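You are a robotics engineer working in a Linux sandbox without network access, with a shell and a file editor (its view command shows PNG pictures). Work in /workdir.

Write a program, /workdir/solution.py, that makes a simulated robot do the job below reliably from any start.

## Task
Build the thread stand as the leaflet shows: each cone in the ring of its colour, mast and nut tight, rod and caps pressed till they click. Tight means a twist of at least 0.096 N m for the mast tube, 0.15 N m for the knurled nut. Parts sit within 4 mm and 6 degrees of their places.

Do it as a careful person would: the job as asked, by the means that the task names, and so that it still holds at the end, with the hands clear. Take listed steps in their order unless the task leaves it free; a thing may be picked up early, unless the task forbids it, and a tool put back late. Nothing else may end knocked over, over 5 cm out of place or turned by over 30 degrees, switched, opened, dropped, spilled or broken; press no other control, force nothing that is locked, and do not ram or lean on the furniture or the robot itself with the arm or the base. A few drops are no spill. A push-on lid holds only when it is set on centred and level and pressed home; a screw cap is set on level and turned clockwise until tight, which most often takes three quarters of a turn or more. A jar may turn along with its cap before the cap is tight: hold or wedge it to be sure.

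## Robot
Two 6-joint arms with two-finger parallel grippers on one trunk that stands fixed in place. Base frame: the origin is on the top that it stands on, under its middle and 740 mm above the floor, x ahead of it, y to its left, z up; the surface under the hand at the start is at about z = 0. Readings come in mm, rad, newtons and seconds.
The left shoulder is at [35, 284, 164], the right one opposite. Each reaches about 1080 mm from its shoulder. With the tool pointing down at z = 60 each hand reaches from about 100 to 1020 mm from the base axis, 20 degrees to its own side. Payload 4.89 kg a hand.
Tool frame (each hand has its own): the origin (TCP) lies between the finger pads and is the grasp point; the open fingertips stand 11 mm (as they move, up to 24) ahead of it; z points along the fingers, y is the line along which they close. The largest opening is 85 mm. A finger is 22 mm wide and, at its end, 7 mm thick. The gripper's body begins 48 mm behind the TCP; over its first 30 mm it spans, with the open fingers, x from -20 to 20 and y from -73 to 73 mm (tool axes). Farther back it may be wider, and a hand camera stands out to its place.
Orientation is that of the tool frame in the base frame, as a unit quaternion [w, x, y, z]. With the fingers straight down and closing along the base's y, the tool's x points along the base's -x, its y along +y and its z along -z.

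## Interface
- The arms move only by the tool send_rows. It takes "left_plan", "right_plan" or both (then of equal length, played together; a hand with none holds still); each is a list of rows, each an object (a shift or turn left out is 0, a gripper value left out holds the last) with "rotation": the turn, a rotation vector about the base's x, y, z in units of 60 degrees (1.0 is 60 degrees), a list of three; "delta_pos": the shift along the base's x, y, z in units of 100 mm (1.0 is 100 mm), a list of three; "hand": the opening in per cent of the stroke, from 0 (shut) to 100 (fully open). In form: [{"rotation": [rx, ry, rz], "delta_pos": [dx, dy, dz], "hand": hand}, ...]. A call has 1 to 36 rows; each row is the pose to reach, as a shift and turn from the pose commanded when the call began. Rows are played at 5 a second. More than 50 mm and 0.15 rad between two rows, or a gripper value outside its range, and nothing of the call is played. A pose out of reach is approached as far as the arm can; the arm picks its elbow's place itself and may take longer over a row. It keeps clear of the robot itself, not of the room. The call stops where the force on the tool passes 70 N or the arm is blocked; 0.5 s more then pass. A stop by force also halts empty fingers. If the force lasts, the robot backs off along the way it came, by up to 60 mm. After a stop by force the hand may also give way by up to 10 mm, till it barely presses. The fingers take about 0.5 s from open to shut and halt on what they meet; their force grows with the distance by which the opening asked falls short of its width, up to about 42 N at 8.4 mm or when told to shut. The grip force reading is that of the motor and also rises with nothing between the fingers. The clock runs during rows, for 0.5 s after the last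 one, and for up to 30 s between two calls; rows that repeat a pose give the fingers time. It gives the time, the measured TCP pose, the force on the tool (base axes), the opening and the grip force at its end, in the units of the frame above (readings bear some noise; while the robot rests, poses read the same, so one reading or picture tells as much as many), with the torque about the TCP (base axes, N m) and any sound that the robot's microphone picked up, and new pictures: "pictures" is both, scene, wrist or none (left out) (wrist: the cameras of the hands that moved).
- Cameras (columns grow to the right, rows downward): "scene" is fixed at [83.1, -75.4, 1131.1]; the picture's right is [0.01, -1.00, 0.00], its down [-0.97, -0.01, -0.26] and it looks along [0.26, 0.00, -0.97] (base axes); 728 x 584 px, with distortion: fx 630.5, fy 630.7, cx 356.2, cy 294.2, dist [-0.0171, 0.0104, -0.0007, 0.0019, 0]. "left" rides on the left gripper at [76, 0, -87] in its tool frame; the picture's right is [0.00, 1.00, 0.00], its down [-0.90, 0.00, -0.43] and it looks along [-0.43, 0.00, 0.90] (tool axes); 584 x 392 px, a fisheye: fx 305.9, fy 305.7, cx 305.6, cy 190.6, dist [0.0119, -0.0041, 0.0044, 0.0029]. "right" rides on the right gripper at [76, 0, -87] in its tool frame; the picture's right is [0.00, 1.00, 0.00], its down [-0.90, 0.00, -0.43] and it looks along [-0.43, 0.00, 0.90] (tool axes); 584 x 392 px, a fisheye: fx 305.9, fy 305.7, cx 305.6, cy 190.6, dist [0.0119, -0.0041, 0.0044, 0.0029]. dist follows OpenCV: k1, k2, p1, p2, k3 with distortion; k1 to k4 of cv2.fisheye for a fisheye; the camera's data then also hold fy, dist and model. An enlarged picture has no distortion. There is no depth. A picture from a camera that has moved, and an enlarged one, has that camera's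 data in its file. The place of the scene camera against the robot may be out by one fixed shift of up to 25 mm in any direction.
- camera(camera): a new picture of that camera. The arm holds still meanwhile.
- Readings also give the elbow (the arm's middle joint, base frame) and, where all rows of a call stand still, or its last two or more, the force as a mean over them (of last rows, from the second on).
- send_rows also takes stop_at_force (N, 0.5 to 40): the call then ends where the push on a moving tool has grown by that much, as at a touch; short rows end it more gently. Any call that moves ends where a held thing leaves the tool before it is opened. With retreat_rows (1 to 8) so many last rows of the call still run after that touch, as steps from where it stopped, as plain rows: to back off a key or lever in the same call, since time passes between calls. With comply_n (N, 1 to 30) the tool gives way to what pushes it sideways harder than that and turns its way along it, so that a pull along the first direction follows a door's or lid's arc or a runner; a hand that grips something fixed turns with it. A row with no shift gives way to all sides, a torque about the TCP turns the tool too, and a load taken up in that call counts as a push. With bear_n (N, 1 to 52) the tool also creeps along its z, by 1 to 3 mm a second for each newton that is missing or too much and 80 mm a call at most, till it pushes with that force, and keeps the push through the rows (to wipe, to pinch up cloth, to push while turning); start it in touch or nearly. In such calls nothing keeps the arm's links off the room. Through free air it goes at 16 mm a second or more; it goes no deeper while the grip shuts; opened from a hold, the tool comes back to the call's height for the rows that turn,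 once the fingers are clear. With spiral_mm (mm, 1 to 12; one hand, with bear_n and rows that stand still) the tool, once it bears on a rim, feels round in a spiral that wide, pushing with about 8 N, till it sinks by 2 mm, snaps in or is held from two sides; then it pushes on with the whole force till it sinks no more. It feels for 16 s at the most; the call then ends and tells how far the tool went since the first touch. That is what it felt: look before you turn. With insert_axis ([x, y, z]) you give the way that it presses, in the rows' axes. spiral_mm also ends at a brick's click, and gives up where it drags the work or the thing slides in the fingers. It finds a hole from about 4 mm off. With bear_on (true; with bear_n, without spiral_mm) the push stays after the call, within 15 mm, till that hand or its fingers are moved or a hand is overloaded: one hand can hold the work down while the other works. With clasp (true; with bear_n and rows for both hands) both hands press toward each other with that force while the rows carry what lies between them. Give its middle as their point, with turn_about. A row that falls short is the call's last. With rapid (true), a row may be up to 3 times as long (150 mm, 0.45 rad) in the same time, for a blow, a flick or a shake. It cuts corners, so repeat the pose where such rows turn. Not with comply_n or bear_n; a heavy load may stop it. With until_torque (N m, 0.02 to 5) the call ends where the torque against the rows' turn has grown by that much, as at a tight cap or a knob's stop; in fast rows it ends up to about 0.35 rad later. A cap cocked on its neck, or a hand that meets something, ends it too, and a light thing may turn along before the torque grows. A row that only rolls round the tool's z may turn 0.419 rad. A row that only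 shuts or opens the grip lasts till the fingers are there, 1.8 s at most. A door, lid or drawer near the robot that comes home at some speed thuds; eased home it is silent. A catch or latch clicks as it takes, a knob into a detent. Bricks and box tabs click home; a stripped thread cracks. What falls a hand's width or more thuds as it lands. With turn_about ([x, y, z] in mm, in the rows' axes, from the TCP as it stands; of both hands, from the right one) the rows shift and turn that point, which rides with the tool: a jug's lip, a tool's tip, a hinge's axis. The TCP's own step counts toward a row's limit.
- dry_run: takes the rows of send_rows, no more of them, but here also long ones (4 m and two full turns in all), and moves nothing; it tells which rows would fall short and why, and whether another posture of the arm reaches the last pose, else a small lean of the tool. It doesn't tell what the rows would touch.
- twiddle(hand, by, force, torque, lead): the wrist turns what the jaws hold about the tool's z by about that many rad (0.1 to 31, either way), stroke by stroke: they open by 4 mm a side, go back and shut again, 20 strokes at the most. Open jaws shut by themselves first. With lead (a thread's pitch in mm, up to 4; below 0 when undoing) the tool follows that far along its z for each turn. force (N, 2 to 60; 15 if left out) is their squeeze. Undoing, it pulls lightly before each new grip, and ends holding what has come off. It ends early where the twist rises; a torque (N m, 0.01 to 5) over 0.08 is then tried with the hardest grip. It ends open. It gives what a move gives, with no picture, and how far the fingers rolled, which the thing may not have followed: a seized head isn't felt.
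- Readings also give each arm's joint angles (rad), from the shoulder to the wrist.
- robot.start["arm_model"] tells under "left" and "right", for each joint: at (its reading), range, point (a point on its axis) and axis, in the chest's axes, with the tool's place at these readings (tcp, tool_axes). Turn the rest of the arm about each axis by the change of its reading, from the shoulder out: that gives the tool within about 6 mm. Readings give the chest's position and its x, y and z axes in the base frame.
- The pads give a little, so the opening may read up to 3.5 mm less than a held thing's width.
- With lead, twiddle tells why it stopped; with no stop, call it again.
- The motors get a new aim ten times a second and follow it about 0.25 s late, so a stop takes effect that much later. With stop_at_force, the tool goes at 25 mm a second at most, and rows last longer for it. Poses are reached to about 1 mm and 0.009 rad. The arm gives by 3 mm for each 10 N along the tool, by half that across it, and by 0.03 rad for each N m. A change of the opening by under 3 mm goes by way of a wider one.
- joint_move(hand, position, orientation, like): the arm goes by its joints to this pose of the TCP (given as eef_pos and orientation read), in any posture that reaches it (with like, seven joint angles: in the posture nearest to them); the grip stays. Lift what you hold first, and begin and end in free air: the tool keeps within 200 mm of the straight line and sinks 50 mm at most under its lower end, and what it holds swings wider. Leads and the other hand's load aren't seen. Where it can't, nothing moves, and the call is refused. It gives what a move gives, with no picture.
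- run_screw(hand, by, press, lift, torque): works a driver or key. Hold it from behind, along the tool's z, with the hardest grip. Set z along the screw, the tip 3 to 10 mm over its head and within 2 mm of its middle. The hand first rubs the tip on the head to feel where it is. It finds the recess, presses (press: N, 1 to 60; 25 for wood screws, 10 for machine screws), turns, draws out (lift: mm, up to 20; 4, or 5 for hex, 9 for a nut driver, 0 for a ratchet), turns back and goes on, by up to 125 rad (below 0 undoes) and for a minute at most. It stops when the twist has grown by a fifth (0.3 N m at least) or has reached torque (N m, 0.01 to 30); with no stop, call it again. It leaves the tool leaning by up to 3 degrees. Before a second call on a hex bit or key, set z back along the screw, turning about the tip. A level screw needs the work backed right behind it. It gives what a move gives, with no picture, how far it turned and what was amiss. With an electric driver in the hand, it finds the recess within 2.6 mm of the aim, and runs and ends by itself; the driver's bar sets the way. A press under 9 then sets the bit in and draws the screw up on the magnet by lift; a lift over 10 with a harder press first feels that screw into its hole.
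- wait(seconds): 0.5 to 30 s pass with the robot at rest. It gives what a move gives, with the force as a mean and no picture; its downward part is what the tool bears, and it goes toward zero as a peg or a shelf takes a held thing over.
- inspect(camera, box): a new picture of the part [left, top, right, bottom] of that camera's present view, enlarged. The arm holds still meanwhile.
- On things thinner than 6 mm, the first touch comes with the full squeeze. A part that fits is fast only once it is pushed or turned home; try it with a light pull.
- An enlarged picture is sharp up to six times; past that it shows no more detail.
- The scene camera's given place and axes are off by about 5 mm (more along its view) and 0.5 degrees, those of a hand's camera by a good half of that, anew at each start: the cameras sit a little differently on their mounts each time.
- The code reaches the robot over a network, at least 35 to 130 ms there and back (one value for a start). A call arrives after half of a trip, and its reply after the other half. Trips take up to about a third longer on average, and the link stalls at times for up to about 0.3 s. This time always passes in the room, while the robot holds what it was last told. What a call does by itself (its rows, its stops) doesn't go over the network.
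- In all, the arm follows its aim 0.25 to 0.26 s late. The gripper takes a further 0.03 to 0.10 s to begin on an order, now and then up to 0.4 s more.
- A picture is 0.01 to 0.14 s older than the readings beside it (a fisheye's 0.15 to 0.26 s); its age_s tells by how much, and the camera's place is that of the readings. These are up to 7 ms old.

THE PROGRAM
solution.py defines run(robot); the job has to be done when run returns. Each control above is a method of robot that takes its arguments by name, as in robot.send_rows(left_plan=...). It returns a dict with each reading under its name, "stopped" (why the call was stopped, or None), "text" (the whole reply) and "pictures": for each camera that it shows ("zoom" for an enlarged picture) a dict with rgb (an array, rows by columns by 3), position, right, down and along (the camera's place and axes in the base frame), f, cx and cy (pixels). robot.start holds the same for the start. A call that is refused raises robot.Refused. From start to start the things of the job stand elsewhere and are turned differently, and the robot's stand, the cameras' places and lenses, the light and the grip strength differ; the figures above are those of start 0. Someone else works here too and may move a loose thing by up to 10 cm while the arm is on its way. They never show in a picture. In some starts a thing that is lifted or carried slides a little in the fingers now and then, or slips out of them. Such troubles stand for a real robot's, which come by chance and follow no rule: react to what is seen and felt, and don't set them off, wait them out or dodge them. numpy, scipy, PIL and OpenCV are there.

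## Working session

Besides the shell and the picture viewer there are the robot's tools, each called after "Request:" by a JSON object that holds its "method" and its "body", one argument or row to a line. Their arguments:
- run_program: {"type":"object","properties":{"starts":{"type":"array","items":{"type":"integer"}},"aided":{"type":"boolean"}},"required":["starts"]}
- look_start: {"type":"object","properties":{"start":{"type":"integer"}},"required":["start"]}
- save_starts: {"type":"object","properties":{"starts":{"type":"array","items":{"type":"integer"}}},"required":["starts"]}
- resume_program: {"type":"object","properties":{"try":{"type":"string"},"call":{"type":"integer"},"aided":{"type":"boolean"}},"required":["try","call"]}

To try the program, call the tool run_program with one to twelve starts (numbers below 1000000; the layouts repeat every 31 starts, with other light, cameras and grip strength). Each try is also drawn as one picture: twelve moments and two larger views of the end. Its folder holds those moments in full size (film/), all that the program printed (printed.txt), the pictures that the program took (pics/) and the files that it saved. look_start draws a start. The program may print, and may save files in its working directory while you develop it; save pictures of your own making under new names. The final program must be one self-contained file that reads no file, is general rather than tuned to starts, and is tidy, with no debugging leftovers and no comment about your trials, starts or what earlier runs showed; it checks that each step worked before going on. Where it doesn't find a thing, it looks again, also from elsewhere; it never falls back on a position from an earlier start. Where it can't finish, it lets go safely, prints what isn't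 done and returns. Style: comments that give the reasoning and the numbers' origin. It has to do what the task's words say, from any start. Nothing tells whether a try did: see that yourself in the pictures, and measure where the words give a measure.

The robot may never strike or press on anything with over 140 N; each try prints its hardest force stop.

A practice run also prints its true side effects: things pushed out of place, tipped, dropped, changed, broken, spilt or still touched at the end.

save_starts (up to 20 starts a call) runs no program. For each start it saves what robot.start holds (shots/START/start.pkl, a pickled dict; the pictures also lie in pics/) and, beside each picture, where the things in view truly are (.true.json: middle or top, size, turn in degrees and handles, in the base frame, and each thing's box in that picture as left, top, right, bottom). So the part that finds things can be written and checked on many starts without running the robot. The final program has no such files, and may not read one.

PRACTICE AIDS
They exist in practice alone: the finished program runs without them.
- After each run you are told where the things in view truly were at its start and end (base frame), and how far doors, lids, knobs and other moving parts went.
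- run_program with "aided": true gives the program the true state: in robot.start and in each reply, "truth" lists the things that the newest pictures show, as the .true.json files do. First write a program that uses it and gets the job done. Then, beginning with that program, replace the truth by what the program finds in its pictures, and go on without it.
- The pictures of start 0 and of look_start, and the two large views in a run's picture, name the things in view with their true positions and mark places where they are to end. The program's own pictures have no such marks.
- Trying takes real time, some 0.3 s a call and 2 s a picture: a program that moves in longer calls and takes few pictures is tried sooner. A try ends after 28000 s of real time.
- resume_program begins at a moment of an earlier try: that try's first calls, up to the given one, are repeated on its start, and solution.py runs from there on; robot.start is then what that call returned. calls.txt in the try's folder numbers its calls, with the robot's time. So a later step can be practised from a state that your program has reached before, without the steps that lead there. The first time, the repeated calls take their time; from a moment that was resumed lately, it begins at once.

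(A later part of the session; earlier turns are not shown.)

```bash
cd /workdir && cat dev/p/p2b*.py dev/p/p3*.py dev/p/p4*.py
```

```text
TRAY_TOP = 8.0


class Bench:
    """The table with its trays, blocks, leaflet and walls, placed by the point between the trays."""

    TRAY_HALF, TRAY_ASIDE = 144.0, 290.0
    BLOCKS = {'mast': (100.0, -395.0), 'rod': (100.0, -325.0)}
    BLOCK_RADIUS, BLOCK_TOP = 20.0, 38.0

    def __init__(self, middle):
        self.middle = np.array([*middle, 0.0])

    def _box(self, low, high):
        return Solid.box(self.middle + low, self.middle + high)

    def block(self, name):
        return self.middle + [*self.BLOCKS[name], TRAY_TOP]

    def surfaces(self):
        trays = [self._box((-self.TRAY_HALF, y - self.TRAY_HALF, -50), (self.TRAY_HALF, y + self.TRAY_HALF, TRAY_TOP))
                 for y in (self.TRAY_ASIDE, -self.TRAY_ASIDE)]
        return trays + [self._box((-2000, -2000, -500), (2000, 2000, 0))]

    def furniture(self):
        blocks = [Solid.rod(self.block(name), self.block(name) + UP * (self.BLOCK_TOP - TRAY_TOP),
                            self.BLOCK_RADIUS + 1) for name in self.BLOCKS]
        leaflet = Solid(frame(self.middle + [252, 0, 125], about(1, 0.53)), (14, 216, 156))
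        walls = [self._box((378, -2000, 0), (900, 2000, 2000)), self._box((-2000, -1200, 0), (900, -725, 2000)),
                 self._box((0, 690, 0), (900, 1500, 450)), self._box((230, -216, 0), (372, 216, 110))]
        # The camera pole is part of the robot's own mount, between the arms.
        pole = [Solid.rod((-25, 0, 0), (-25, 0, 80), 58), Solid.box((-140, -35, 70), (62, 35, 116)),
                Solid.rod((-35, 0, 110), (-420, 0, 1150), 30)]
        return blocks + [leaflet] + walls + pole

    def level(self, points):
        """Height of the surface under the points."""
        local = np.abs(points[..., :2] - self.middle[:2])
        return TRAY_TOP * (np.abs(local - [0, self.TRAY_ASIDE]) < self.TRAY_HALF).all(-1)

    def even(self, place, radius):
        return np.ptp(self.level(place + radius * circle(16))) == 0

    def holds(self, points, margin=0.0):
        """Whether points are over the open table: not beyond its edges, not under the leaflet."""
        x, y = np.moveaxis(points[..., :2] - self.middle[:2], -1, 0)
        on_table = (x > -420 + margin) & (x < 372 - margin) & (y > -720 + margin) & (y < 670 - margin)
        return on_table & ((x < 168 - margin) | (np.abs(y) > 211 + margin))


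# --------------------------------------------------------------------- pictures

def level_grid(middle, half, cell, z):
    xs, ys = [centre + np.arange(-reach, reach + cell / 2, cell) for centre, reach in zip(middle, half)]
    return np.stack(np.broadcast_arrays(xs[:, None], ys, float(z)), -1)


class View:
    """One picture of a hand camera, with the camera's place and what the arms hide."""

    def __init__(self, picture, correction, balls):
        self.rgb = np.asarray(picture['rgb'], np.uint8)
        self.size = np.array(self.rgb.shape[1::-1])
        self.focal = np.array([picture['f'], picture.get('fy', picture['f'])], float)
        self.centre = np.array([picture['cx'], picture['cy']], float)
        self.fisheye = list(picture['dist']) if picture.get('model') == 'fisheye' else None
        axes = np.array([picture['right'], picture['down'], picture['along']], float).T
        self.given = frame(picture['position'], rotation(turn_of(axes)))
        self.balls = balls
        self.correct(correction)

    def correct(self, correction):
        """Apply the mount's error: a shift and a turn in the camera's own axes."""
        pose = self.given @ frame(correction[:3], rotation(correction[3:]))
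        self.eye, self.axes = pose[:3, 3], pose[:3, :3]

    def _bend(self, angle):
        return np.polyval(self.fisheye[::-1] + [1], angle ** 2)

    def project(self, points):
        local = (np.asarray(points, float) - self.eye) @ self.axes
        if self.fisheye is None:
            return self.centre + self.focal * local[..., :2] / np.maximum(local[..., 2:], 1)
        angle = np.arctan2(norm(local[..., :2]), local[..., 2])
        return self.centre + self.focal * unit(local[..., :2]) * (angle * self._bend(angle))[..., None]

    def rays(self, pixels):
        flat = (np.asarray(pixels, float) - self.centre) / self.focal
        if self.fisheye is not None:
            angle = norm(flat)
            for _ in range(3):
                angle = norm(flat) / self._bend(angle)
            flat = unit(flat) * np.tan(angle)[..., None]
        return unit(np.concatenate([flat, np.ones_like(flat[..., :1])], -1)) @ self.axes.T

    def on_level(self, pixels, z):
        """Where the pixels' rays meet the level z."""
        rays = self.rays(pixels)
        return self.eye + rays * (z - self.eye[2]) / np.minimum(rays[..., 2:], -1e-3)

    def scale(self, point):
        """Pixels per mm at a point."""
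        return self.focal[0] / norm(point - self.eye)

    def sees(self, points, border=3):
        pixels = self.project(points)
        inside = ((pixels > border) & (pixels < self.size - 1 - border)).all(-1)
        inside[inside] = ~behind(self.balls, self.eye, points[inside])
        return inside

    def sample(self, pixels):
        """Colours between the pixels."""
        pixels = np.clip(pixels, 0, self.size - 1.001)
        x, y = np.moveaxis(pixels.astype(int), -1, 0)
        across, down = np.moveaxis(pixels % 1, -1, 0)[..., None].astype(np.float32)
        upper, lower = [(1 - across) * self.rgb[row, x] + across * self.rgb[row, x + 1] for row in (y, y + 1)]
        return (1 - down) * upper + down * lower

    def colours(self, points):
        return self.sample(self.project(points))

    def plan(self, middle, half, cell, z):
        """The level z as a map, rows along x and columns along y: its points, their colours, which are in sight."""
        grid = level_grid(middle, half, cell, z)
        every = max(1, int(8 / cell))
        seen = cv2.resize(self.sees(grid[::every, ::every]).astype(np.float32), grid.shape[1::-1])
        return grid, self.colours(grid), seen > 0.99


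# ------------------------------------------------------ fitting shapes to pictures

# Weights of log red, green and blue that set each colour off from the wood and
# the grey trays. Differences of logs do not depend on exposure or colour cast.
TELLING = {'white': (-0.5, 0, 1.5), 'black': (0, -1, 0), 'red': (1, -1, 0), 'teal': (-1, 1, 0),
           'purple': (0.5, -1.5, 1), 'yellow': (0, 1, -1)}


def log_colours(rgb):
    return np.log(np.asarray(rgb, np.float32) + 12)  # the offset tames the grain in the dark


def likeness(rgb, colour):
    """Grows with the likeness to a colour; for 'ring', to any strong colour."""
    if colour == 'ring':
        return np.minimum(norm(np.diff(log_colours(rgb))), 0.7)
    return log_colours(rgb) @ np.float32(TELLING[colour])


def colour_name(rgb):
    """Name a colour by its red-green and yellow-blue balance; wood lies near (0.2, 0.35)."""
    red, green, blue = log_colours(rgb)
    reddish, yellowish = red - green, green - blue
    if reddish < -0.3:
        return 'teal'
    if yellowish < -0.22 and reddish > 0.1:
        return 'purple'
    if reddish > 0.42 and yellowish < 1.15 * reddish:
        return 'red'
    if yellowish > 0.42 + 0.9 * max(reddish, 0):
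        return 'yellow'
    return 'wood' if reddish + yellowish > 0.4 else 'grey'


def edge_peaks(view, edges, reach, colour=None):
    """Places (mm along the normals) and contrasts of the picture's edges near the model's.

    With a colour, only edges at which that colour ends as in the model count.
    """
    spacing = max(0.5 / view.scale(edges.points[0]), reach / 12)
    count = int(reach / spacing) + 5
    offsets = np.arange(-count, count + 1) * spacing
    pixels = view.project(edges.points)
    steps = view.project(edges.points + edges.normals) - pixels
    colours = view.sample(pixels[:, None] + offsets[:, None] * steps[:, None])
    if colour:
        contrast = -4 * ndimage.gaussian_filter1d(likeness(colours, colour) * edges.paint[:, None], 1.6, 1, order=1)
    else:
        slopes = ndimage.gaussian_filter1d(colours, 1.6, 1, order=1)
        contrast = 4 * norm(slopes) / norm(colours.mean(1) + 30)[:, None]
    before, here, after = contrast[:, :-2], contrast[:, 1:-1], contrast[:, 2:]
    peak = (here > before) & (here >= after) & (here > 0)
    between = peak * (after - before) / np.maximum(4 * here - 2 * before - 2 * after, 1e-9)
    return offsets[1:-1] + spacing * between, here * peak


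def fit(shape, views, pose, reaches, prior, doubt, colour=None, calibrate=None, solids=()):
    """Move a pose until the shape's edges lie on those of the pictures.

    Edges are sought within each of the `reaches` in turn. The pose is drawn
    towards `prior`; `doubt` gives that pose's uncertainty along and about its
    own axes. With `calibrate`, a hand's camera correction is fitted as well.
    """
    firmness = 1 / np.r_[doubt, [5.0] * 3, [0.01] * 3][:12 if calibrate else 6]
    for reach in reaches:
        middle, axes, batches = carry(pose, shape.middle)[0], prior[:3, :3], []
        for view in views:
            edges = shape.edges(view, pose)
            whole = edges.lengths[edges.paint != 0].sum() if colour else edges.lengths.sum()
            edges = pick_edges(edges, view.sees(edges.points) & ((edges.paint != 0) | (not colour))
                               & ~hidden_by(solids, view.eye, edges.points))
            if len(edges.points) < 4:
                continue
            slopes = [edges.normals @ axes, np.cross(edges.points - middle, edges.normals) @ axes]
            if calibrate:
                slopes += [-edges.normals @ view.axes, np.cross(view.eye - edges.points, edges.normals) @ view.axes]
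            places, contrasts = edge_peaks(view, edges, reach, colour)
            # Errors of neighbouring samples go together: a picture counts as 40 measurements.
            noise = 0.08 + 0.3 / view.scale(middle) + reach / 25
            batches.append((np.hstack(slopes), places, contrasts ** 2 / (contrasts ** 2 + (0.3 if colour else 0.1) ** 2),
                            40 * edges.lengths / whole / noise ** 2, noise))
        astray = np.r_[(middle - carry(prior, shape.middle)[0]) @ axes, turn_of(pose[:3, :3] @ axes.T) @ axes,
                       calibrate.correction if calibrate else []]
        step = np.zeros(len(firmness))
        for width in reach * np.array([0.6, 0.45, 0.3]):
            normal, pull = np.diag(firmness ** 2), -firmness ** 2 * astray
            for slopes, places, strengths, weights, noise in batches:
                merits = strengths / (1 + ((places - (slopes @ step)[:, None]) / max(width, 2 * noise)) ** 2) ** 2
                best = np.arange(len(places)), merits.argmax(1)
                weighted = slopes.T * weights * merits[best]
                normal, pull = normal + weighted @ slopes, pull + weighted @ places[best]
            step = np.linalg.solve(normal, pull)
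        pose = frame(middle + axes @ step[:3], rotation(axes @ step[3:6])) @ shifted(pose, -middle)
        if calibrate:
            calibrate.correction = calibrate.correction + step[6:]
            for view in views:
                view.correct(calibrate.correction)
    return pose


def hidden_by(solids, eye, points):
    """Which points lie behind one of the solids."""
    hidden = np.zeros(len(points), bool)
    for solid in solids:
        hidden |= solid.cuts(points + 3 * unit(eye - points), eye)
    return hidden


def support(shape, view, pose, solids=()):
    """The share of the edges in sight that the picture bears out, and the share that is in sight."""
    edges = shape.edges(view, pose)
    weights = edges.lengths * np.where(edges.outer, 1, 0.3)
    seen = view.sees(edges.points) & ~hidden_by(solids, view.eye, edges.points)
    if seen.sum() < 4:
        return 0.0, 0.0
    slack = 0.35 + 0.7 / view.scale(edges.points[0])
    places, contrasts = edge_peaks(view, pick_edges(edges, seen), 2 * slack)
    found = (np.clip(contrasts / 0.04 - 0.6, 0, 1) * np.clip(1.5 - np.abs(places) / slack, 0, 1)).max(1)
    return weights[seen] @ found / weights[seen].sum(), weights[seen].sum() / weights.sum()


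def outline_match(kind, view, pose):
    """The share of the coloured outline that lies within 2 mm of one in the picture."""
    edges = kind.edges(view, pose)
    edges = pick_edges(edges, (edges.paint != 0) & view.sees(edges.points))
    if len(edges.points) < 4:
        return 0.0
    places, contrasts = edge_peaks(view, edges, 4, kind.colour)
    return np.average((np.minimum(contrasts / 0.2, 1) * np.clip(1.5 - np.abs(places) / 2, 0, 1)).max(1),
                      weights=edges.lengths)


# --------------------------------------------------------------- finding things

def find_bench(views):
    """Place the bench by its two grey trays, which are far less red than the wood round them."""
    cell = 3.0
    local = level_grid((0, 0), (174, 465), cell, 0)[..., :2]
    outside = (np.abs(np.abs(local) - [0, Bench.TRAY_ASIDE]) - (Bench.TRAY_HALF - 4)).max(-1)  # a 4 mm wooden rim
    pattern = (np.clip(outside / cell, -1, 1) * (np.abs(outside) < 24)).astype(np.float32)
    pattern[pattern > 0] *= -pattern[pattern < 0].sum() / pattern[pattern > 0].sum()
    score = 0
    for view in views:
        grid, colours, seen = view.plan((390, 0), (390, 900), cell, TRAY_TOP)
        warmth = log_colours(colours) @ [2, 0, -1]
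        sides = np.clip((warmth - np.percentile(warmth[seen], (8, 70)).mean()) / 0.2, -1, 1) * seen
        score = score + cv2.filter2D(sides, -1, pattern, borderType=cv2.BORDER_CONSTANT) / np.abs(pattern).sum()
    return Bench(grid.reshape(-1, 3)[np.argmax(score), :2]) if score.max() > 0.4 else None


def spots(view, kind):
    """Pixels at the middle of spots of the kind's colour and size, the clearest first."""
    zoom = min(1.0, 0.4 / view.scale(view.on_level(view.size / 2, kind.spot[2])))
    scale = zoom * view.scale(view.on_level(view.size / 2, kind.spot[2]))
    small = likeness(cv2.resize(view.rgb, None, fx=zoom, fy=zoom, interpolation=cv2.INTER_AREA), kind.colour)
    inside, outside = [cv2.GaussianBlur(small, (0, 0), share * kind.radius * scale) for share in (0.5, 0.15)]
    around = [ndimage.shift(outside, way[:2] * (min(kind.span, 2.1 * kind.radius) + 8) * scale, order=0, mode='nearest') for way in circle(10)]
    contrast = inside - np.sort(around, 0)[-4]  # a neighbour may fill three of the ten directions
    peaks = (contrast == ndimage.maximum_filter(contrast, int(1.5 * kind.radius * scale))) & (contrast > 0.17)
    return (np.argwhere(peaks)[np.argsort(-contrast[peaks]), ::-1] + 0.5) / zoom - 0.5


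def sweep(shape, view, seeds, reach):
    """Slide each seed pose over the table to where the picture's edges run as the shape's do; the best first."""
    level = np.median(shape.edges(view, seeds[0]).points[:, 2])
    places = np.array([carry(seed, kind.middle)[0, :2] for seed in seeds])
    room = int(shape.span) + 30
    grid, colours, seen = view.plan((places.min(0) + places.max(0)) / 2, np.ptp(places, axis=0) / 2 + reach + room,
                                    1.0, level)
    # Directions are doubled, so that the two senses of an edge count alike.
    along_x, along_y = np.gradient(cv2.GaussianBlur(log_colours(colours), (0, 0), 0.7), axis=(0, 1))
    field = ((along_x + 1j * along_y) ** 2).sum(-1)
    field *= seen / (np.abs(field) + 0.003)
    field = cv2.GaussianBlur(np.dstack([field.real, field.imag]).astype(np.float32), (0, 0), 0.8)
    found = []
    for seed, place in zip(seeds, places):
        edges = shape.edges(view, seed)
        points, beside = [view.on_level(view.project(edges.points + out), level)[:, :2] for out in (0, edges.normals)]
        doubled = (unit(beside - points) @ [1, 1j]) ** 2 * edges.lengths / edges.lengths.sum()
        pattern = np.zeros((2 * room + 1, 2 * room + 1, 2), np.float32)
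        np.add.at(pattern, tuple(np.clip(np.rint(points - place).astype(int) + room, 0, 2 * room).T),
                  np.c_[doubled.real, doubled.imag])
        x, y = np.maximum(np.rint(place - grid[0, 0, :2] - reach - room).astype(int), 0)
        scores = cv2.matchTemplate(field[x:, y:][:2 * (reach + room), :2 * (reach + room)], pattern, cv2.TM_CCORR)
        i, j = np.unravel_index(np.argmax(scores), scores.shape)
        found.append((scores.max(), shifted(seed, np.r_[grid[x + i + room, y + j + room, :2] - place, 0])))
    return [pose for score, pose in sorted(found, key=lambda entry: -entry[0]) if score > 0.12]


def fit_base(views, pose, solids, reach, calibrate=None):
    """The base's pose from its rings and spindles, and the least support that one of the views gives it."""
    prior = frame(pose[:3, 3] * [1, 1, 0], about(2, np.arctan2(pose[1, 0], pose[0, 0])))
    doubt = (50, 50, 5, 0.003, 0.003, 1) if calibrate else (50, 50, 1, 0.005, 0.005, 1)
    pose = fit(BASE, views, prior, np.geomspace(reach, 3, 4), prior, doubt, 'ring', calibrate, solids)
    pose = fit(BASE, views, pose, (2, 1.5, 1, 0.7), prior, doubt, None, calibrate, solids)
    return pose, min(borne_out * (in_sight > 0.08) for borne_out, in_sight in
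                     (support(BASE, view, pose, solids) for view in views))


def ring_colours(view, pose):
    """The order of the four colours round the base that fits the picture best."""
    seen = view.sees(carry(pose, RINGS))
    names = [[colour_name(rgb) for rgb in ring[shown]] for ring, shown in zip(view.colours(carry(pose, RINGS)), seen)]
    return max(itertools.permutations(COLOURS),
               key=lambda order: sum(np.sqrt(ring.count(colour)) for ring, colour in zip(names, order)))


def loose_doubt(kind, pose, bench):
    """A loose part may lie anywhere, but its height and tilt are known, unless it lies or spans an edge."""
    upward = np.abs(pose[2, :3])
    play = 0.6 if upward[2] > 0.99 and bench.even(pose[:3, 3], kind.sprawl + 10) else 3.0
    return np.r_[1 / (upward / play + 0.02), 1 / ((1 - upward) * kind.sprawl / play + 1)]


def close_fit(kind, views, pose, prior, doubt, solids=()):
    """The last, fine part of a fit. Ribs and wires, 2 mm thick, catch only from near: they get several starts."""
    reaches = (1.3, 1.3) if kind.wires else (3, 2, 1.3)
    spins = np.arange(-2, 3) * 3.3 / kind.sprawl * (0.5 if kind.wires else 1) if kind.period else [0.0]
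    options = [(fit(kind, views, pose @ spun, reaches, prior @ spun, doubt, solids=solids), prior @ spun)
               for spun in frame(axes=about(2, spins))]
    pose, prior = max(options, key=lambda option: len(options) > 1 and support(kind, views[-1], option[0])[0])
    return fit(kind, views, pose, (1.3, 0.8, 0.6), prior, doubt, solids=solids)


def has_colour(kind, view, pose):
    edges = kind.edges(view, pose)
    edges = pick_edges(edges, (edges.paint > 0) & view.sees(edges.points))
    if len(edges.points) < 4:
        return not kind.colour
    inside, outside = [view.colours(edges.points + out * edges.normals) for out in (-2.5, 2.5)]
    name = colour_name(np.median(inside, 0))
    right = name in ('grey', 'wood') if kind.colour in ('black', 'white') else name == kind.colour
    return right and np.median(likeness(inside, kind.colour) - likeness(outside, kind.colour)) > 0.08


def find_kind(kind, view, bench, solids, fallen=False):
    """The parts of a kind that a view shows; `fallen` also looks for ones that are not upright."""
    found = []

    def judge(pose, prior):
        pose = close_fit(kind, [view], pose, prior, loose_doubt(kind, prior, bench))
        borne_out, in_sight = support(kind, view, pose, solids)
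        lowest = carry(pose, kind.points)[:, 2].min()
        if borne_out > 0.6 and in_sight > 0.55 and -9 < lowest < BASE_TOP + 18 and has_colour(kind, view, pose):
            # Seen from one side, a flat part also fits fairly well when tilted: upright has the benefit.
            found.append(Part(kind, pose, borne_out * in_sight ** 0.3 - 0.07 * (pose[2, 2] < 0.995)))
        return borne_out

    def settle_on(pixel, tilts, headings):
        """Judge the two resting poses that, drawn to a spot's outline, match it best."""
        options = []
        for tilt, heading in itertools.product(tilts, headings):
            spot = carry(kind.resting(0 * UP, tilt, heading), kind.spot)[0]
            level = bench.level(view.on_level(pixel, spot[2]))
            prior = kind.resting(view.on_level(pixel, level + spot[2]) - spot, tilt, heading)
            pose = fit(kind, [view], prior, kind.span * np.array([0.5, 0.3, 0.15, 0.1]), prior,
                       loose_doubt(kind, prior, bench), kind.colour)
            options.append((outline_match(kind, view, pose), pose, prior))
        options.sort(key=lambda option: -option[0])
        return max([judge(pose, prior) for match, pose, prior in options[:2] if match > 0.5], default=0.0)

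    def sweep_twice(seeds, reach, turns):
        for rough in sweep(kind, view, seeds, reach)[:4]:
            for pose in sweep(kind, view, turned_about(rough, carry(rough, kind.middle)[0], about(2, turns)), 12)[:1]:
                if judge(pose, pose) > 0.85:
                    return

    if not kind.colour:  # bare metal mirrors its surroundings and is known by its edges alone
        if kind is not GUIDE and view.sees(bench.block(kind.name)[None] + UP * kind.height)[0]:
            sweep_twice([kind.resting(bench.block(kind.name))], 110 if fallen else 25, [0.0])
        if kind is GUIDE or (fallen and not found):
            centre = view.on_level(view.size / 2, TRAY_TOP / 2)
            sweep_twice([kind.resting(centre, sum(kind.fallen), heading)
                         for heading in np.arange(0, kind.period or 2 * np.pi, 0.06)],
                        min(280, int(0.55 * view.size[0] / view.scale(centre))), np.linspace(-0.06, 0.06, 9))
        return distinct(found)[:1]
    headings = np.arange(10) * np.pi / 5
    for pixel in spots(view, kind):
        place = view.on_level(pixel, kind.spot[2] / 2)
        names = map(colour_name, view.colours(place + 0.6 * kind.radius * circle(8)))
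        if not (bench.holds(place, -20) and view.sees(place[None])[0]) or (
                kind.colour in COLOURS and kind.colour not in names):
            continue
        best = settle_on(pixel, [0.0], [0.0])
        if 0.4 < best < 0.85:  # it may lean on an edge
            best = max(best, settle_on(pixel, [0.3], headings))
        if best < 0.75 and (fallen or kind in CONES.values()):
            settle_on(pixel, kind.fallen, headings)
    return found


def distinct(parts):
    """Of parts that claim the same place, keep the best."""
    kept = []
    for part in sorted(parts, key=lambda part: -part.merit):
        if all(norm(part.middle - other.middle) > 0.7 * (part.kind.radius + other.kind.radius)
               and other.distance(part.middle) > 0 for other in kept):
            kept.append(part)
    return kept


def best_fit(kind, views, starts, doubt, solids=(), good=0.88):
    """Fit from one start after the other until the views bear the result out well."""
    best = Part(kind, starts[0], 0.0)
    for start in starts:
        pose = close_fit(kind, views, start, start, doubt, solids)
        supports = [support(kind, view, pose, solids)[0] for view in views]
        merit = (min(supports) + np.mean(supports)) / 2
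        if merit > best.merit + 0.02:
            best = Part(kind, pose, merit)
        if best.merit > good:
            break
    return best
```

```bash
cd /workdir && cat dev/p/p5*.py dev/p/p6*.py
```

```text
# ------------------------------------------------------------------ moving a hand

ROW_SHIFT, ROW_TURN = 48.0, 0.145  # just under the limits of one row


class Hand:
    """One arm: its readings, the pose last commanded, its camera and what it holds."""

    def __init__(self, robot, readings, name):
        self.robot, self.readings, self.name = robot, readings, name
        self.side = 1 if name == 'left' else -1
        self.other = None
        self.aim = self.pose
        self.correction = np.zeros(6)
        self.lens = robot.start['pictures'][name]
        self.mount = np.linalg.inv(self.pose) @ View(self.lens, self.correction, None).given
        self.calibrated = False
        self.held = None  # the kind of part in the fingers
        self.hold = None  # its pose in the tool frame
        self.width = 0.0  # the opening at which the fingers closed on it
        self.slipped_at = None
        self.heard = ''

    @property
    def pose(self):
        w, x, y, z = self.readings[self.name + '_orientation']
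        return frame(self.readings[self.name + '_eef_pos'], Rotation.from_quat([x, y, z, w]).as_matrix())

    @property
    def joints(self):
        return np.delete(self.readings[self.name + '_joint angles'], 2)  # the third reading is a dummy

    @property
    def opening(self):
        return float(np.clip(self.readings[self.name + '_grip_width'], 0, WIDEST))

    @property
    def force(self):
        return np.array(self.readings[self.name + '_ft_force'], float)

    @property
    def load(self):
        return self.held and np.pad(carry(self.hold, self.held.sparse), ((0, 0), (0, 1)))

    @property
    def foot(self):
        """Where the held part's foot is."""
        return (self.pose @ self.hold)[:3, 3]

    def solids(self, pose):
        """This arm, with its tool at a pose, as an obstacle for the other one."""
        links = arm_links(self.side, joints_for(self.side, pose[None])[0])[1]
        grip, camera = carry(pose, np.array([[0, 0, -45.0], [40, 0, -90]]))
        return ([Solid.rod(a[0], b[0], radius + 10, rounded=True) for a, b, radius in links.values()]
                + [Solid.rod(grip, camera, 85, rounded=True)] + pedestal(self.side))

    def _note(self, reply):
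        self.readings.update({key: value for key, value in reply.items() if key.startswith(('left_', 'right_'))})
        self.heard += str(reply.get('heard') or '')
        return reply['stopped']

    def _rows(self, poses):
        turns = turn_of(poses[:, :3, :3] @ self.aim[:3, :3].T) / (np.pi / 3)
        shifts = (poses[:, :3, 3] - self.aim[:3, 3]) / 100
        return [{'rotation': turn.tolist(), 'delta_pos': shift.tolist()} for turn, shift in zip(turns, shifts)]

    def play(self, poses, opening=None, settle=0, **options):
        """Play one row for each pose, then `settle` rows at rest. Returns why it stopped, or None."""
        poses = np.concatenate([poses] + [poses[-1:]] * settle)
        while len(poses):
            rows = self._rows(poses[:36])
            # A call ends before its rotation vectors come near half a turn or drift apart.
            turns = np.array([[0, 0, 0]] + [row['rotation'] for row in rows]) * np.pi / 3
            unfit = (norm(turns[1:]) > 2.9) | (norm(np.diff(turns, axis=0)) > 0.1499)
            rows = rows[:max(1, np.argmax(unfit))] if unfit.any() else rows
            if opening is not None:
                rows[0]['hand'] = float(np.clip(100 * opening / WIDEST, 0, 100))
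            try:
                stopped = self._note(self.robot.send_rows(**{self.name + '_plan': rows}, **options))
            except self.robot.Refused as refusal:
                raise Trouble(f'a move was refused ({refusal})') from None
            self.aim = self._stopped_at(poses[:len(rows)], stopped) if stopped else poses[len(rows) - 1]
            if self.held and self.opening < self.width / 2:
                name, self.held, self.slipped_at = self.held.name, None, self.pose[:3, 3]
                raise Trouble(f'the {name} slipped out of the fingers')
            if stopped:
                return stopped
            poses = poses[len(rows):]
        if settle and norm(self.force) < 3:
            # The arm sticks and slips by some 0.5 mm round its command, so one
            # reading only nudges the book-keeping of that command.
            far_off = norm(self.pose[:3, 3] - self.aim[:3, 3]) > 4
            self.aim = blend(self.aim, self.pose, [1.0 if far_off else 0.25])[0]
        return None

    def _stopped_at(self, poses, stopped):
        """After a stop the command lies on the rows' line or at the measured pose, as the reply says."""
        if "row's line" not in stopped:
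            return self.pose
        corners = np.concatenate([self.aim[None], poses])
        line = np.concatenate([blend(a, b, np.linspace(0, 1, 25)) for a, b in zip(corners, corners[1:])])
        return line[np.argmin(norm(line[:, :3, 3] - self.pose[:3, 3]))]

    def line(self, goal, step=ROW_SHIFT, **options):
        """Go straight to a pose in rows of at most `step`."""
        count = max(1, norm(goal[:3, 3] - self.aim[:3, 3]) / step,
                    norm(turn_of(goal[:3, :3] @ self.aim[:3, :3].T)) / ROW_TURN)
        return self.play(blend(self.aim, goal, np.linspace(0, 1, int(np.ceil(count)) + 1)[1:]), **options)

    def shift(self, shift, **options):
        return self.line(shifted(self.aim, shift), **options)

    def set_opening(self, opening):
        return self.play(self.aim[None], opening=opening)

    def twiddle(self, **options):
        try:
            reply = self.robot.twiddle(hand=self.name, **options)
        except self.robot.Refused as refusal:
            raise Trouble(f'turning was refused ({refusal})') from None
        self._note(reply)
        self.aim = self.pose
        return reply

    def view_from(self, pose):
        """The camera's geometry with the tool at a pose."""
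        view = View(self.lens, self.correction, None)
        view.given = pose @ self.mount
        view.correct(self.correction)
        return view

    def picture(self, points=None):
        """A new picture: whole, or enlarged to just hold the points."""
        if points is None:
            picture = self.robot.camera(camera=self.name)['pictures'][self.name]
        else:
            view = self.view_from(self.pose)
            pixels = view.project(points)
            low = np.clip(pixels.min(0), 0, view.size - 40)
            high = np.clip(pixels.max(0), low + 40, view.size)
            box = [int(edge) for edge in (*low, *high)]
            picture = self.robot.inspect(camera=self.name, box=box)['pictures']['zoom']
        balls = np.concatenate([arm_balls(hand.side, hand.pose, hand.opening) for hand in (self, self.other)])
        return View(picture, self.correction, balls)

    def pose_in(self, view):
        """The tool's pose when the picture was taken; the camera's data have more digits than the readings."""
        return view.given @ np.linalg.inv(self.mount)


def joint_path(side, corners):
    """Closely spaced tool poses through the corner poses, each leg straight in the joints."""
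    joints, reachable = joints_for(side, np.array(corners))
    if not reachable[1:].all():
        return None
    legs = [np.linspace(a, b, int(np.abs(b - a).max() / 0.012) + 2)[1:] for a, b in zip(joints, joints[1:])]
    return arm_links(side, np.concatenate([joints[:1]] + legs))[0]


def as_rows(path, step):
    """Thin a closely spaced path out to rows, with shorter ones at its two ends."""
    shifts = norm(np.diff(path[:, :3, 3], axis=0)) / step
    turns = norm(turn_of(path[1:, :3, :3] @ np.swapaxes(path[:-1, :3, :3], 1, 2))) / (0.9 * ROW_TURN)
    length = np.r_[0, np.cumsum(np.maximum(shifts, turns) + 1e-9)]
    weights = np.r_[0.5, np.ones(max(0, int(np.ceil(length[-1] - 1.3)))), 0.6, 0.2]
    places = np.interp(np.cumsum(weights) / weights.sum() * length[-1], length, np.arange(len(path)))
    starts = np.minimum(places.astype(int), len(path) - 2)
    return np.array([blend(path[i], path[i + 1], [place - i])[0] for i, place in zip(starts, places)])


# ------------------------------------------------------- both arms in their room

OVER_ALL = 108.0  # the top of the tallest loose part, a cone on a tray


def with_margin(points, margin):
    """Points all round the given ones, to frame them in a picture."""
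    return (points[:, None] + margin * np.concatenate([circle(8), [UP, -UP]])).reshape(-1, 3)


class Cell:
    """Moves the hands about the room without touching anything, and points their cameras."""

    def __init__(self, robot):
        readings = dict(robot.start)
        self.left, self.right = self.hands = [Hand(robot, readings, name) for name in ('left', 'right')]
        self.left.other, self.right.other = self.right, self.left
        self.bench = None
        self.stand = None
        self.parts = []  # the loose ones
        self.setbacks = 0  # failed attempts at the present step
        self.random = np.random.default_rng(0)

    def variety(self, count):
        """Random costs that grow with the setbacks, so that a choice that failed is not just repeated."""
        return self.random.uniform(0, 12 * self.setbacks, count)

    def surfaces(self):
        return self.bench.surfaces() + ([self.stand.plate()] if self.stand else [])

    def obstacles(self, without=None):
        return (self.bench.furniture() + (self.stand.uprights() if self.stand else [])
                + [solid for part in self.parts if part is not without for solid in part.solids])

    @staticmethod
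    def heel_gaps(hand, headings, solids):
        """The upper arm's lower end swings round the pedestal so low that it can brush a standing cone."""
        heels = SHOULDER + np.einsum('nij,kj->nki', about(2, -headings), [(0, -120, 0), (0, -155, 0)])
        return gap(heels * [1, hand.side, 1], np.full(2, 90.0), solids)

    def swing_range(self, hand):
        """How far the first joint can go either way before the heel nears a loose part."""
        limits = []
        for way in (-1, 1):
            headings = hand.joints[0] + way * np.arange(0, 4, 0.03)
            gaps = self.heel_gaps(hand, headings, [solid for part in self.parts for solid in part.solids])
            limits.append(headings[np.argmax(np.r_[gaps[:-1] < min(0, gaps[0]), True])])
        return limits

    def room(self, hand, poses, opening, solids, load=None, floor=-np.inf):
        """The free space round arm and hand at each pose; -inf where the arm cannot get."""
        low, high = self.swing_range(hand)
        headings = joints_for(hand.side, poses)[0][:, 0]
        return np.where((low < headings) & (headings < high),
                        clearance(hand.side, poses, opening, solids, load, floor), -np.inf)

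    def travel(self, hand, goal, opening=None, settle=0):
        """Go to a pose in free air: directly if that is clear, else over the top."""
        solids = self.surfaces() + self.obstacles() + hand.other.solids(hand.other.pose)
        widths = {hand.opening, hand.opening if opening is None else opening}
        start, best = hand.aim, None
        ends = np.array([start, goal])

        def margins(poses):
            """Free space, and height over the loose parts: someone may have moved one unseen."""
            return np.array([np.min([self.room(hand, poses, width, solids, hand.load) for width in widths], 0),
                             lowest(poses, hand.opening, hand.load) - OVER_ALL])

        def raised(pose, height):
            return shifted(pose, UP * max(0.0, height - pose[2, 3]))

        def routes():
            yield [start, goal]
            for height in max(start[2, 3], goal[2, 3]) + np.array([0, 50, 110, 180, 260]):
                yield [start, raised(start, height), raised(goal, height), goal]
            for lift, elbow in ((0.0, 1.6), (-0.3, 1.7), (-0.1, 1.2), (-0.6, 1.7), (0.3, 1.3)):
                folded = joints_for(hand.side, ends)[0]
                folded[:, 1:5] = lift, elbow, lift + elbow, np.pi / 2
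                for rise in (0, 80):
                    yield [start, shifted(start, UP * rise), *arm_links(hand.side, folded)[0],
                           shifted(goal, UP * rise), goal]

        at_ends = margins(ends)
        if at_ends[0, 1] < 0:
            raise Trouble(f'no room for the {hand.name} hand at its goal')
        for corners in routes():
            path = joint_path(hand.side, corners)
            if path is None:
                continue
            # Rows cut corners a little: 22 mm are kept free, except close to a narrower end.
            tested = path[1::2]
            wanted = np.full((2, len(tested)), 22.0)
            for end, there in zip(ends, np.maximum(at_ends.T, -OVER_ALL)):
                away = norm(tested[:, :3, 3] - end[:3, 3]) + 30 * norm(turn_of(tested[:, :3, :3] @ end[:3, :3].T))
                wanted = np.minimum(wanted, there[:, None] - 2 + np.outer((0.1, 0.6), np.maximum(away - 15, 0)))
            have = margins(tested)
            lack = (wanted - have).max()
            if have[0].min() > min(6.0, at_ends[0].min() - 1.5) and (best is None or lack < best[0]):
                best = lack, path
                if lack <= 0:
                    break
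        if best is None:
            raise Trouble(f'no free way for the {hand.name} hand')
        stopped = hand.play(as_rows(best[1], 40.0 if hand.held else ROW_SHIFT), opening, settle)
        if stopped:
            raise Trouble(f'the {hand.name} hand was stopped on its way ({stopped})')

    def park_pose(self, hand):
        """Folded up and swung as far outward as walls and parts allow."""
        headings = np.clip(np.arange(-1.0, 0.7, 0.1), *np.add(self.swing_range(hand), (0.02, -0.02)))
        poses = arm_links(hand.side, np.array([[heading, lift, 1.35 - lift, 1.35, np.pi / 2, 0.0]
                                               for heading in headings for lift in (-0.25, -0.5)]))[0]
        return poses[np.argmax(np.minimum(clearance(hand.side, poses, WIDEST, self.bench.furniture()), 30))]

    def park(self, hand):
        pose = self.park_pose(hand)
        if norm(hand.aim[:3, 3] - pose[:3, 3]) > 20:
            self.travel(hand, pose)

    def parked(self, hand):
        return hand.solids(self.park_pose(hand))

    def effort(self, hand, poses):
        """About how many rows it takes the hand to get to each pose."""
        roll = np.abs(joints_for(hand.side, poses)[0] - hand.joints) @ [0.3, 0, 0, 0.3, 0.3, 1]
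        return norm(np.c_[(poses[:, :3, 3] - hand.aim[:3, 3]) / ROW_SHIFT, roll / ROW_TURN]) + self.variety(len(poses))

    def viewpoints(self, hand, points, distance, slant, bearing):
        """Tool poses from which the camera has a free sight of the points, the best first.

        The line of sight should be `slant` off the vertical, heading for `bearing` if one is given.
        """
        heading, lean, aside, farther = np.array(list(itertools.product(
            np.arange(24) * np.pi / 12, slant + np.array([0, -0.2, 0.2, 0.4, 0.6]), (0, -0.35, 0.35), (1, 1.3)))).T
        axes = about(2, heading) @ about(0, aside)
        sight = np.einsum('nij,nj->ni', axes, about(1, -lean) @ -UP)
        # The target is put 14 degrees above the picture's middle, where no finger
        # is in the way; that line is 0.2 rad off the tool's axis.
        axes = axes @ about(1, 0.2 - lean) @ FINGERS_DOWN
        eyes = (points.min(0) + points.max(0)) / 2 - sight * (distance * farther)[:, None]
        poses = frame(eyes - axes @ hand.mount[:3, 3], axes)
        cost = self.effort(hand, poses) + 40 * (farther - 1) + 10 * np.abs(aside)
        if bearing is None:
            cost += 80 * np.abs(angle_between(sight, -UP) - slant)
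        else:
            cost += 120 * angle_between(sight, about(2, bearing) @ about(1, -slant) @ -UP)
        things = self.obstacles()
        free = self.room(hand, poses, WIDEST, things + hand.other.solids(hand.other.pose), hand.load, OVER_ALL) > 22
        things = [solid for solid in things if solid.distance(points).min() > 0.5]
        points = points[::len(points) // 40 + 1]
        others = arm_balls(hand.other.side, hand.other.pose, hand.other.opening)
        order, best = [i for i in np.argsort(cost) if free[i]], np.inf
        for i in order:
            if cost[i] > best + 10:
                cost[i] += 200
                continue
            hidden = behind(np.concatenate([arm_balls(hand.side, poses[i], WIDEST), others]), eyes[i], points)
            cost[i] += 200 * (hidden | hidden_by(things, eyes[i], points)).mean()
            best = min(best, cost[i])
        return poses[sorted(order, key=lambda i: cost[i])]

    def look_at(self, hand, points, margin, distance, slant=0.0, bearing=None, also=()):
        """Take the camera to a viewpoint for the points, and picture them and those in `also`, with a margin."""
        for pose in self.viewpoints(hand, points, distance, slant, bearing)[:5]:
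            before = hand.aim
            try:
                self.travel(hand, pose, None if hand.held else WIDEST, settle=2)
            except Trouble:
                if hand.aim is before:  # no way there: try the next
                    continue
                raise
            return hand.picture(with_margin(np.vstack([points, *also]), margin))
        raise Trouble(f'the {hand.name} camera finds no viewpoint')
```

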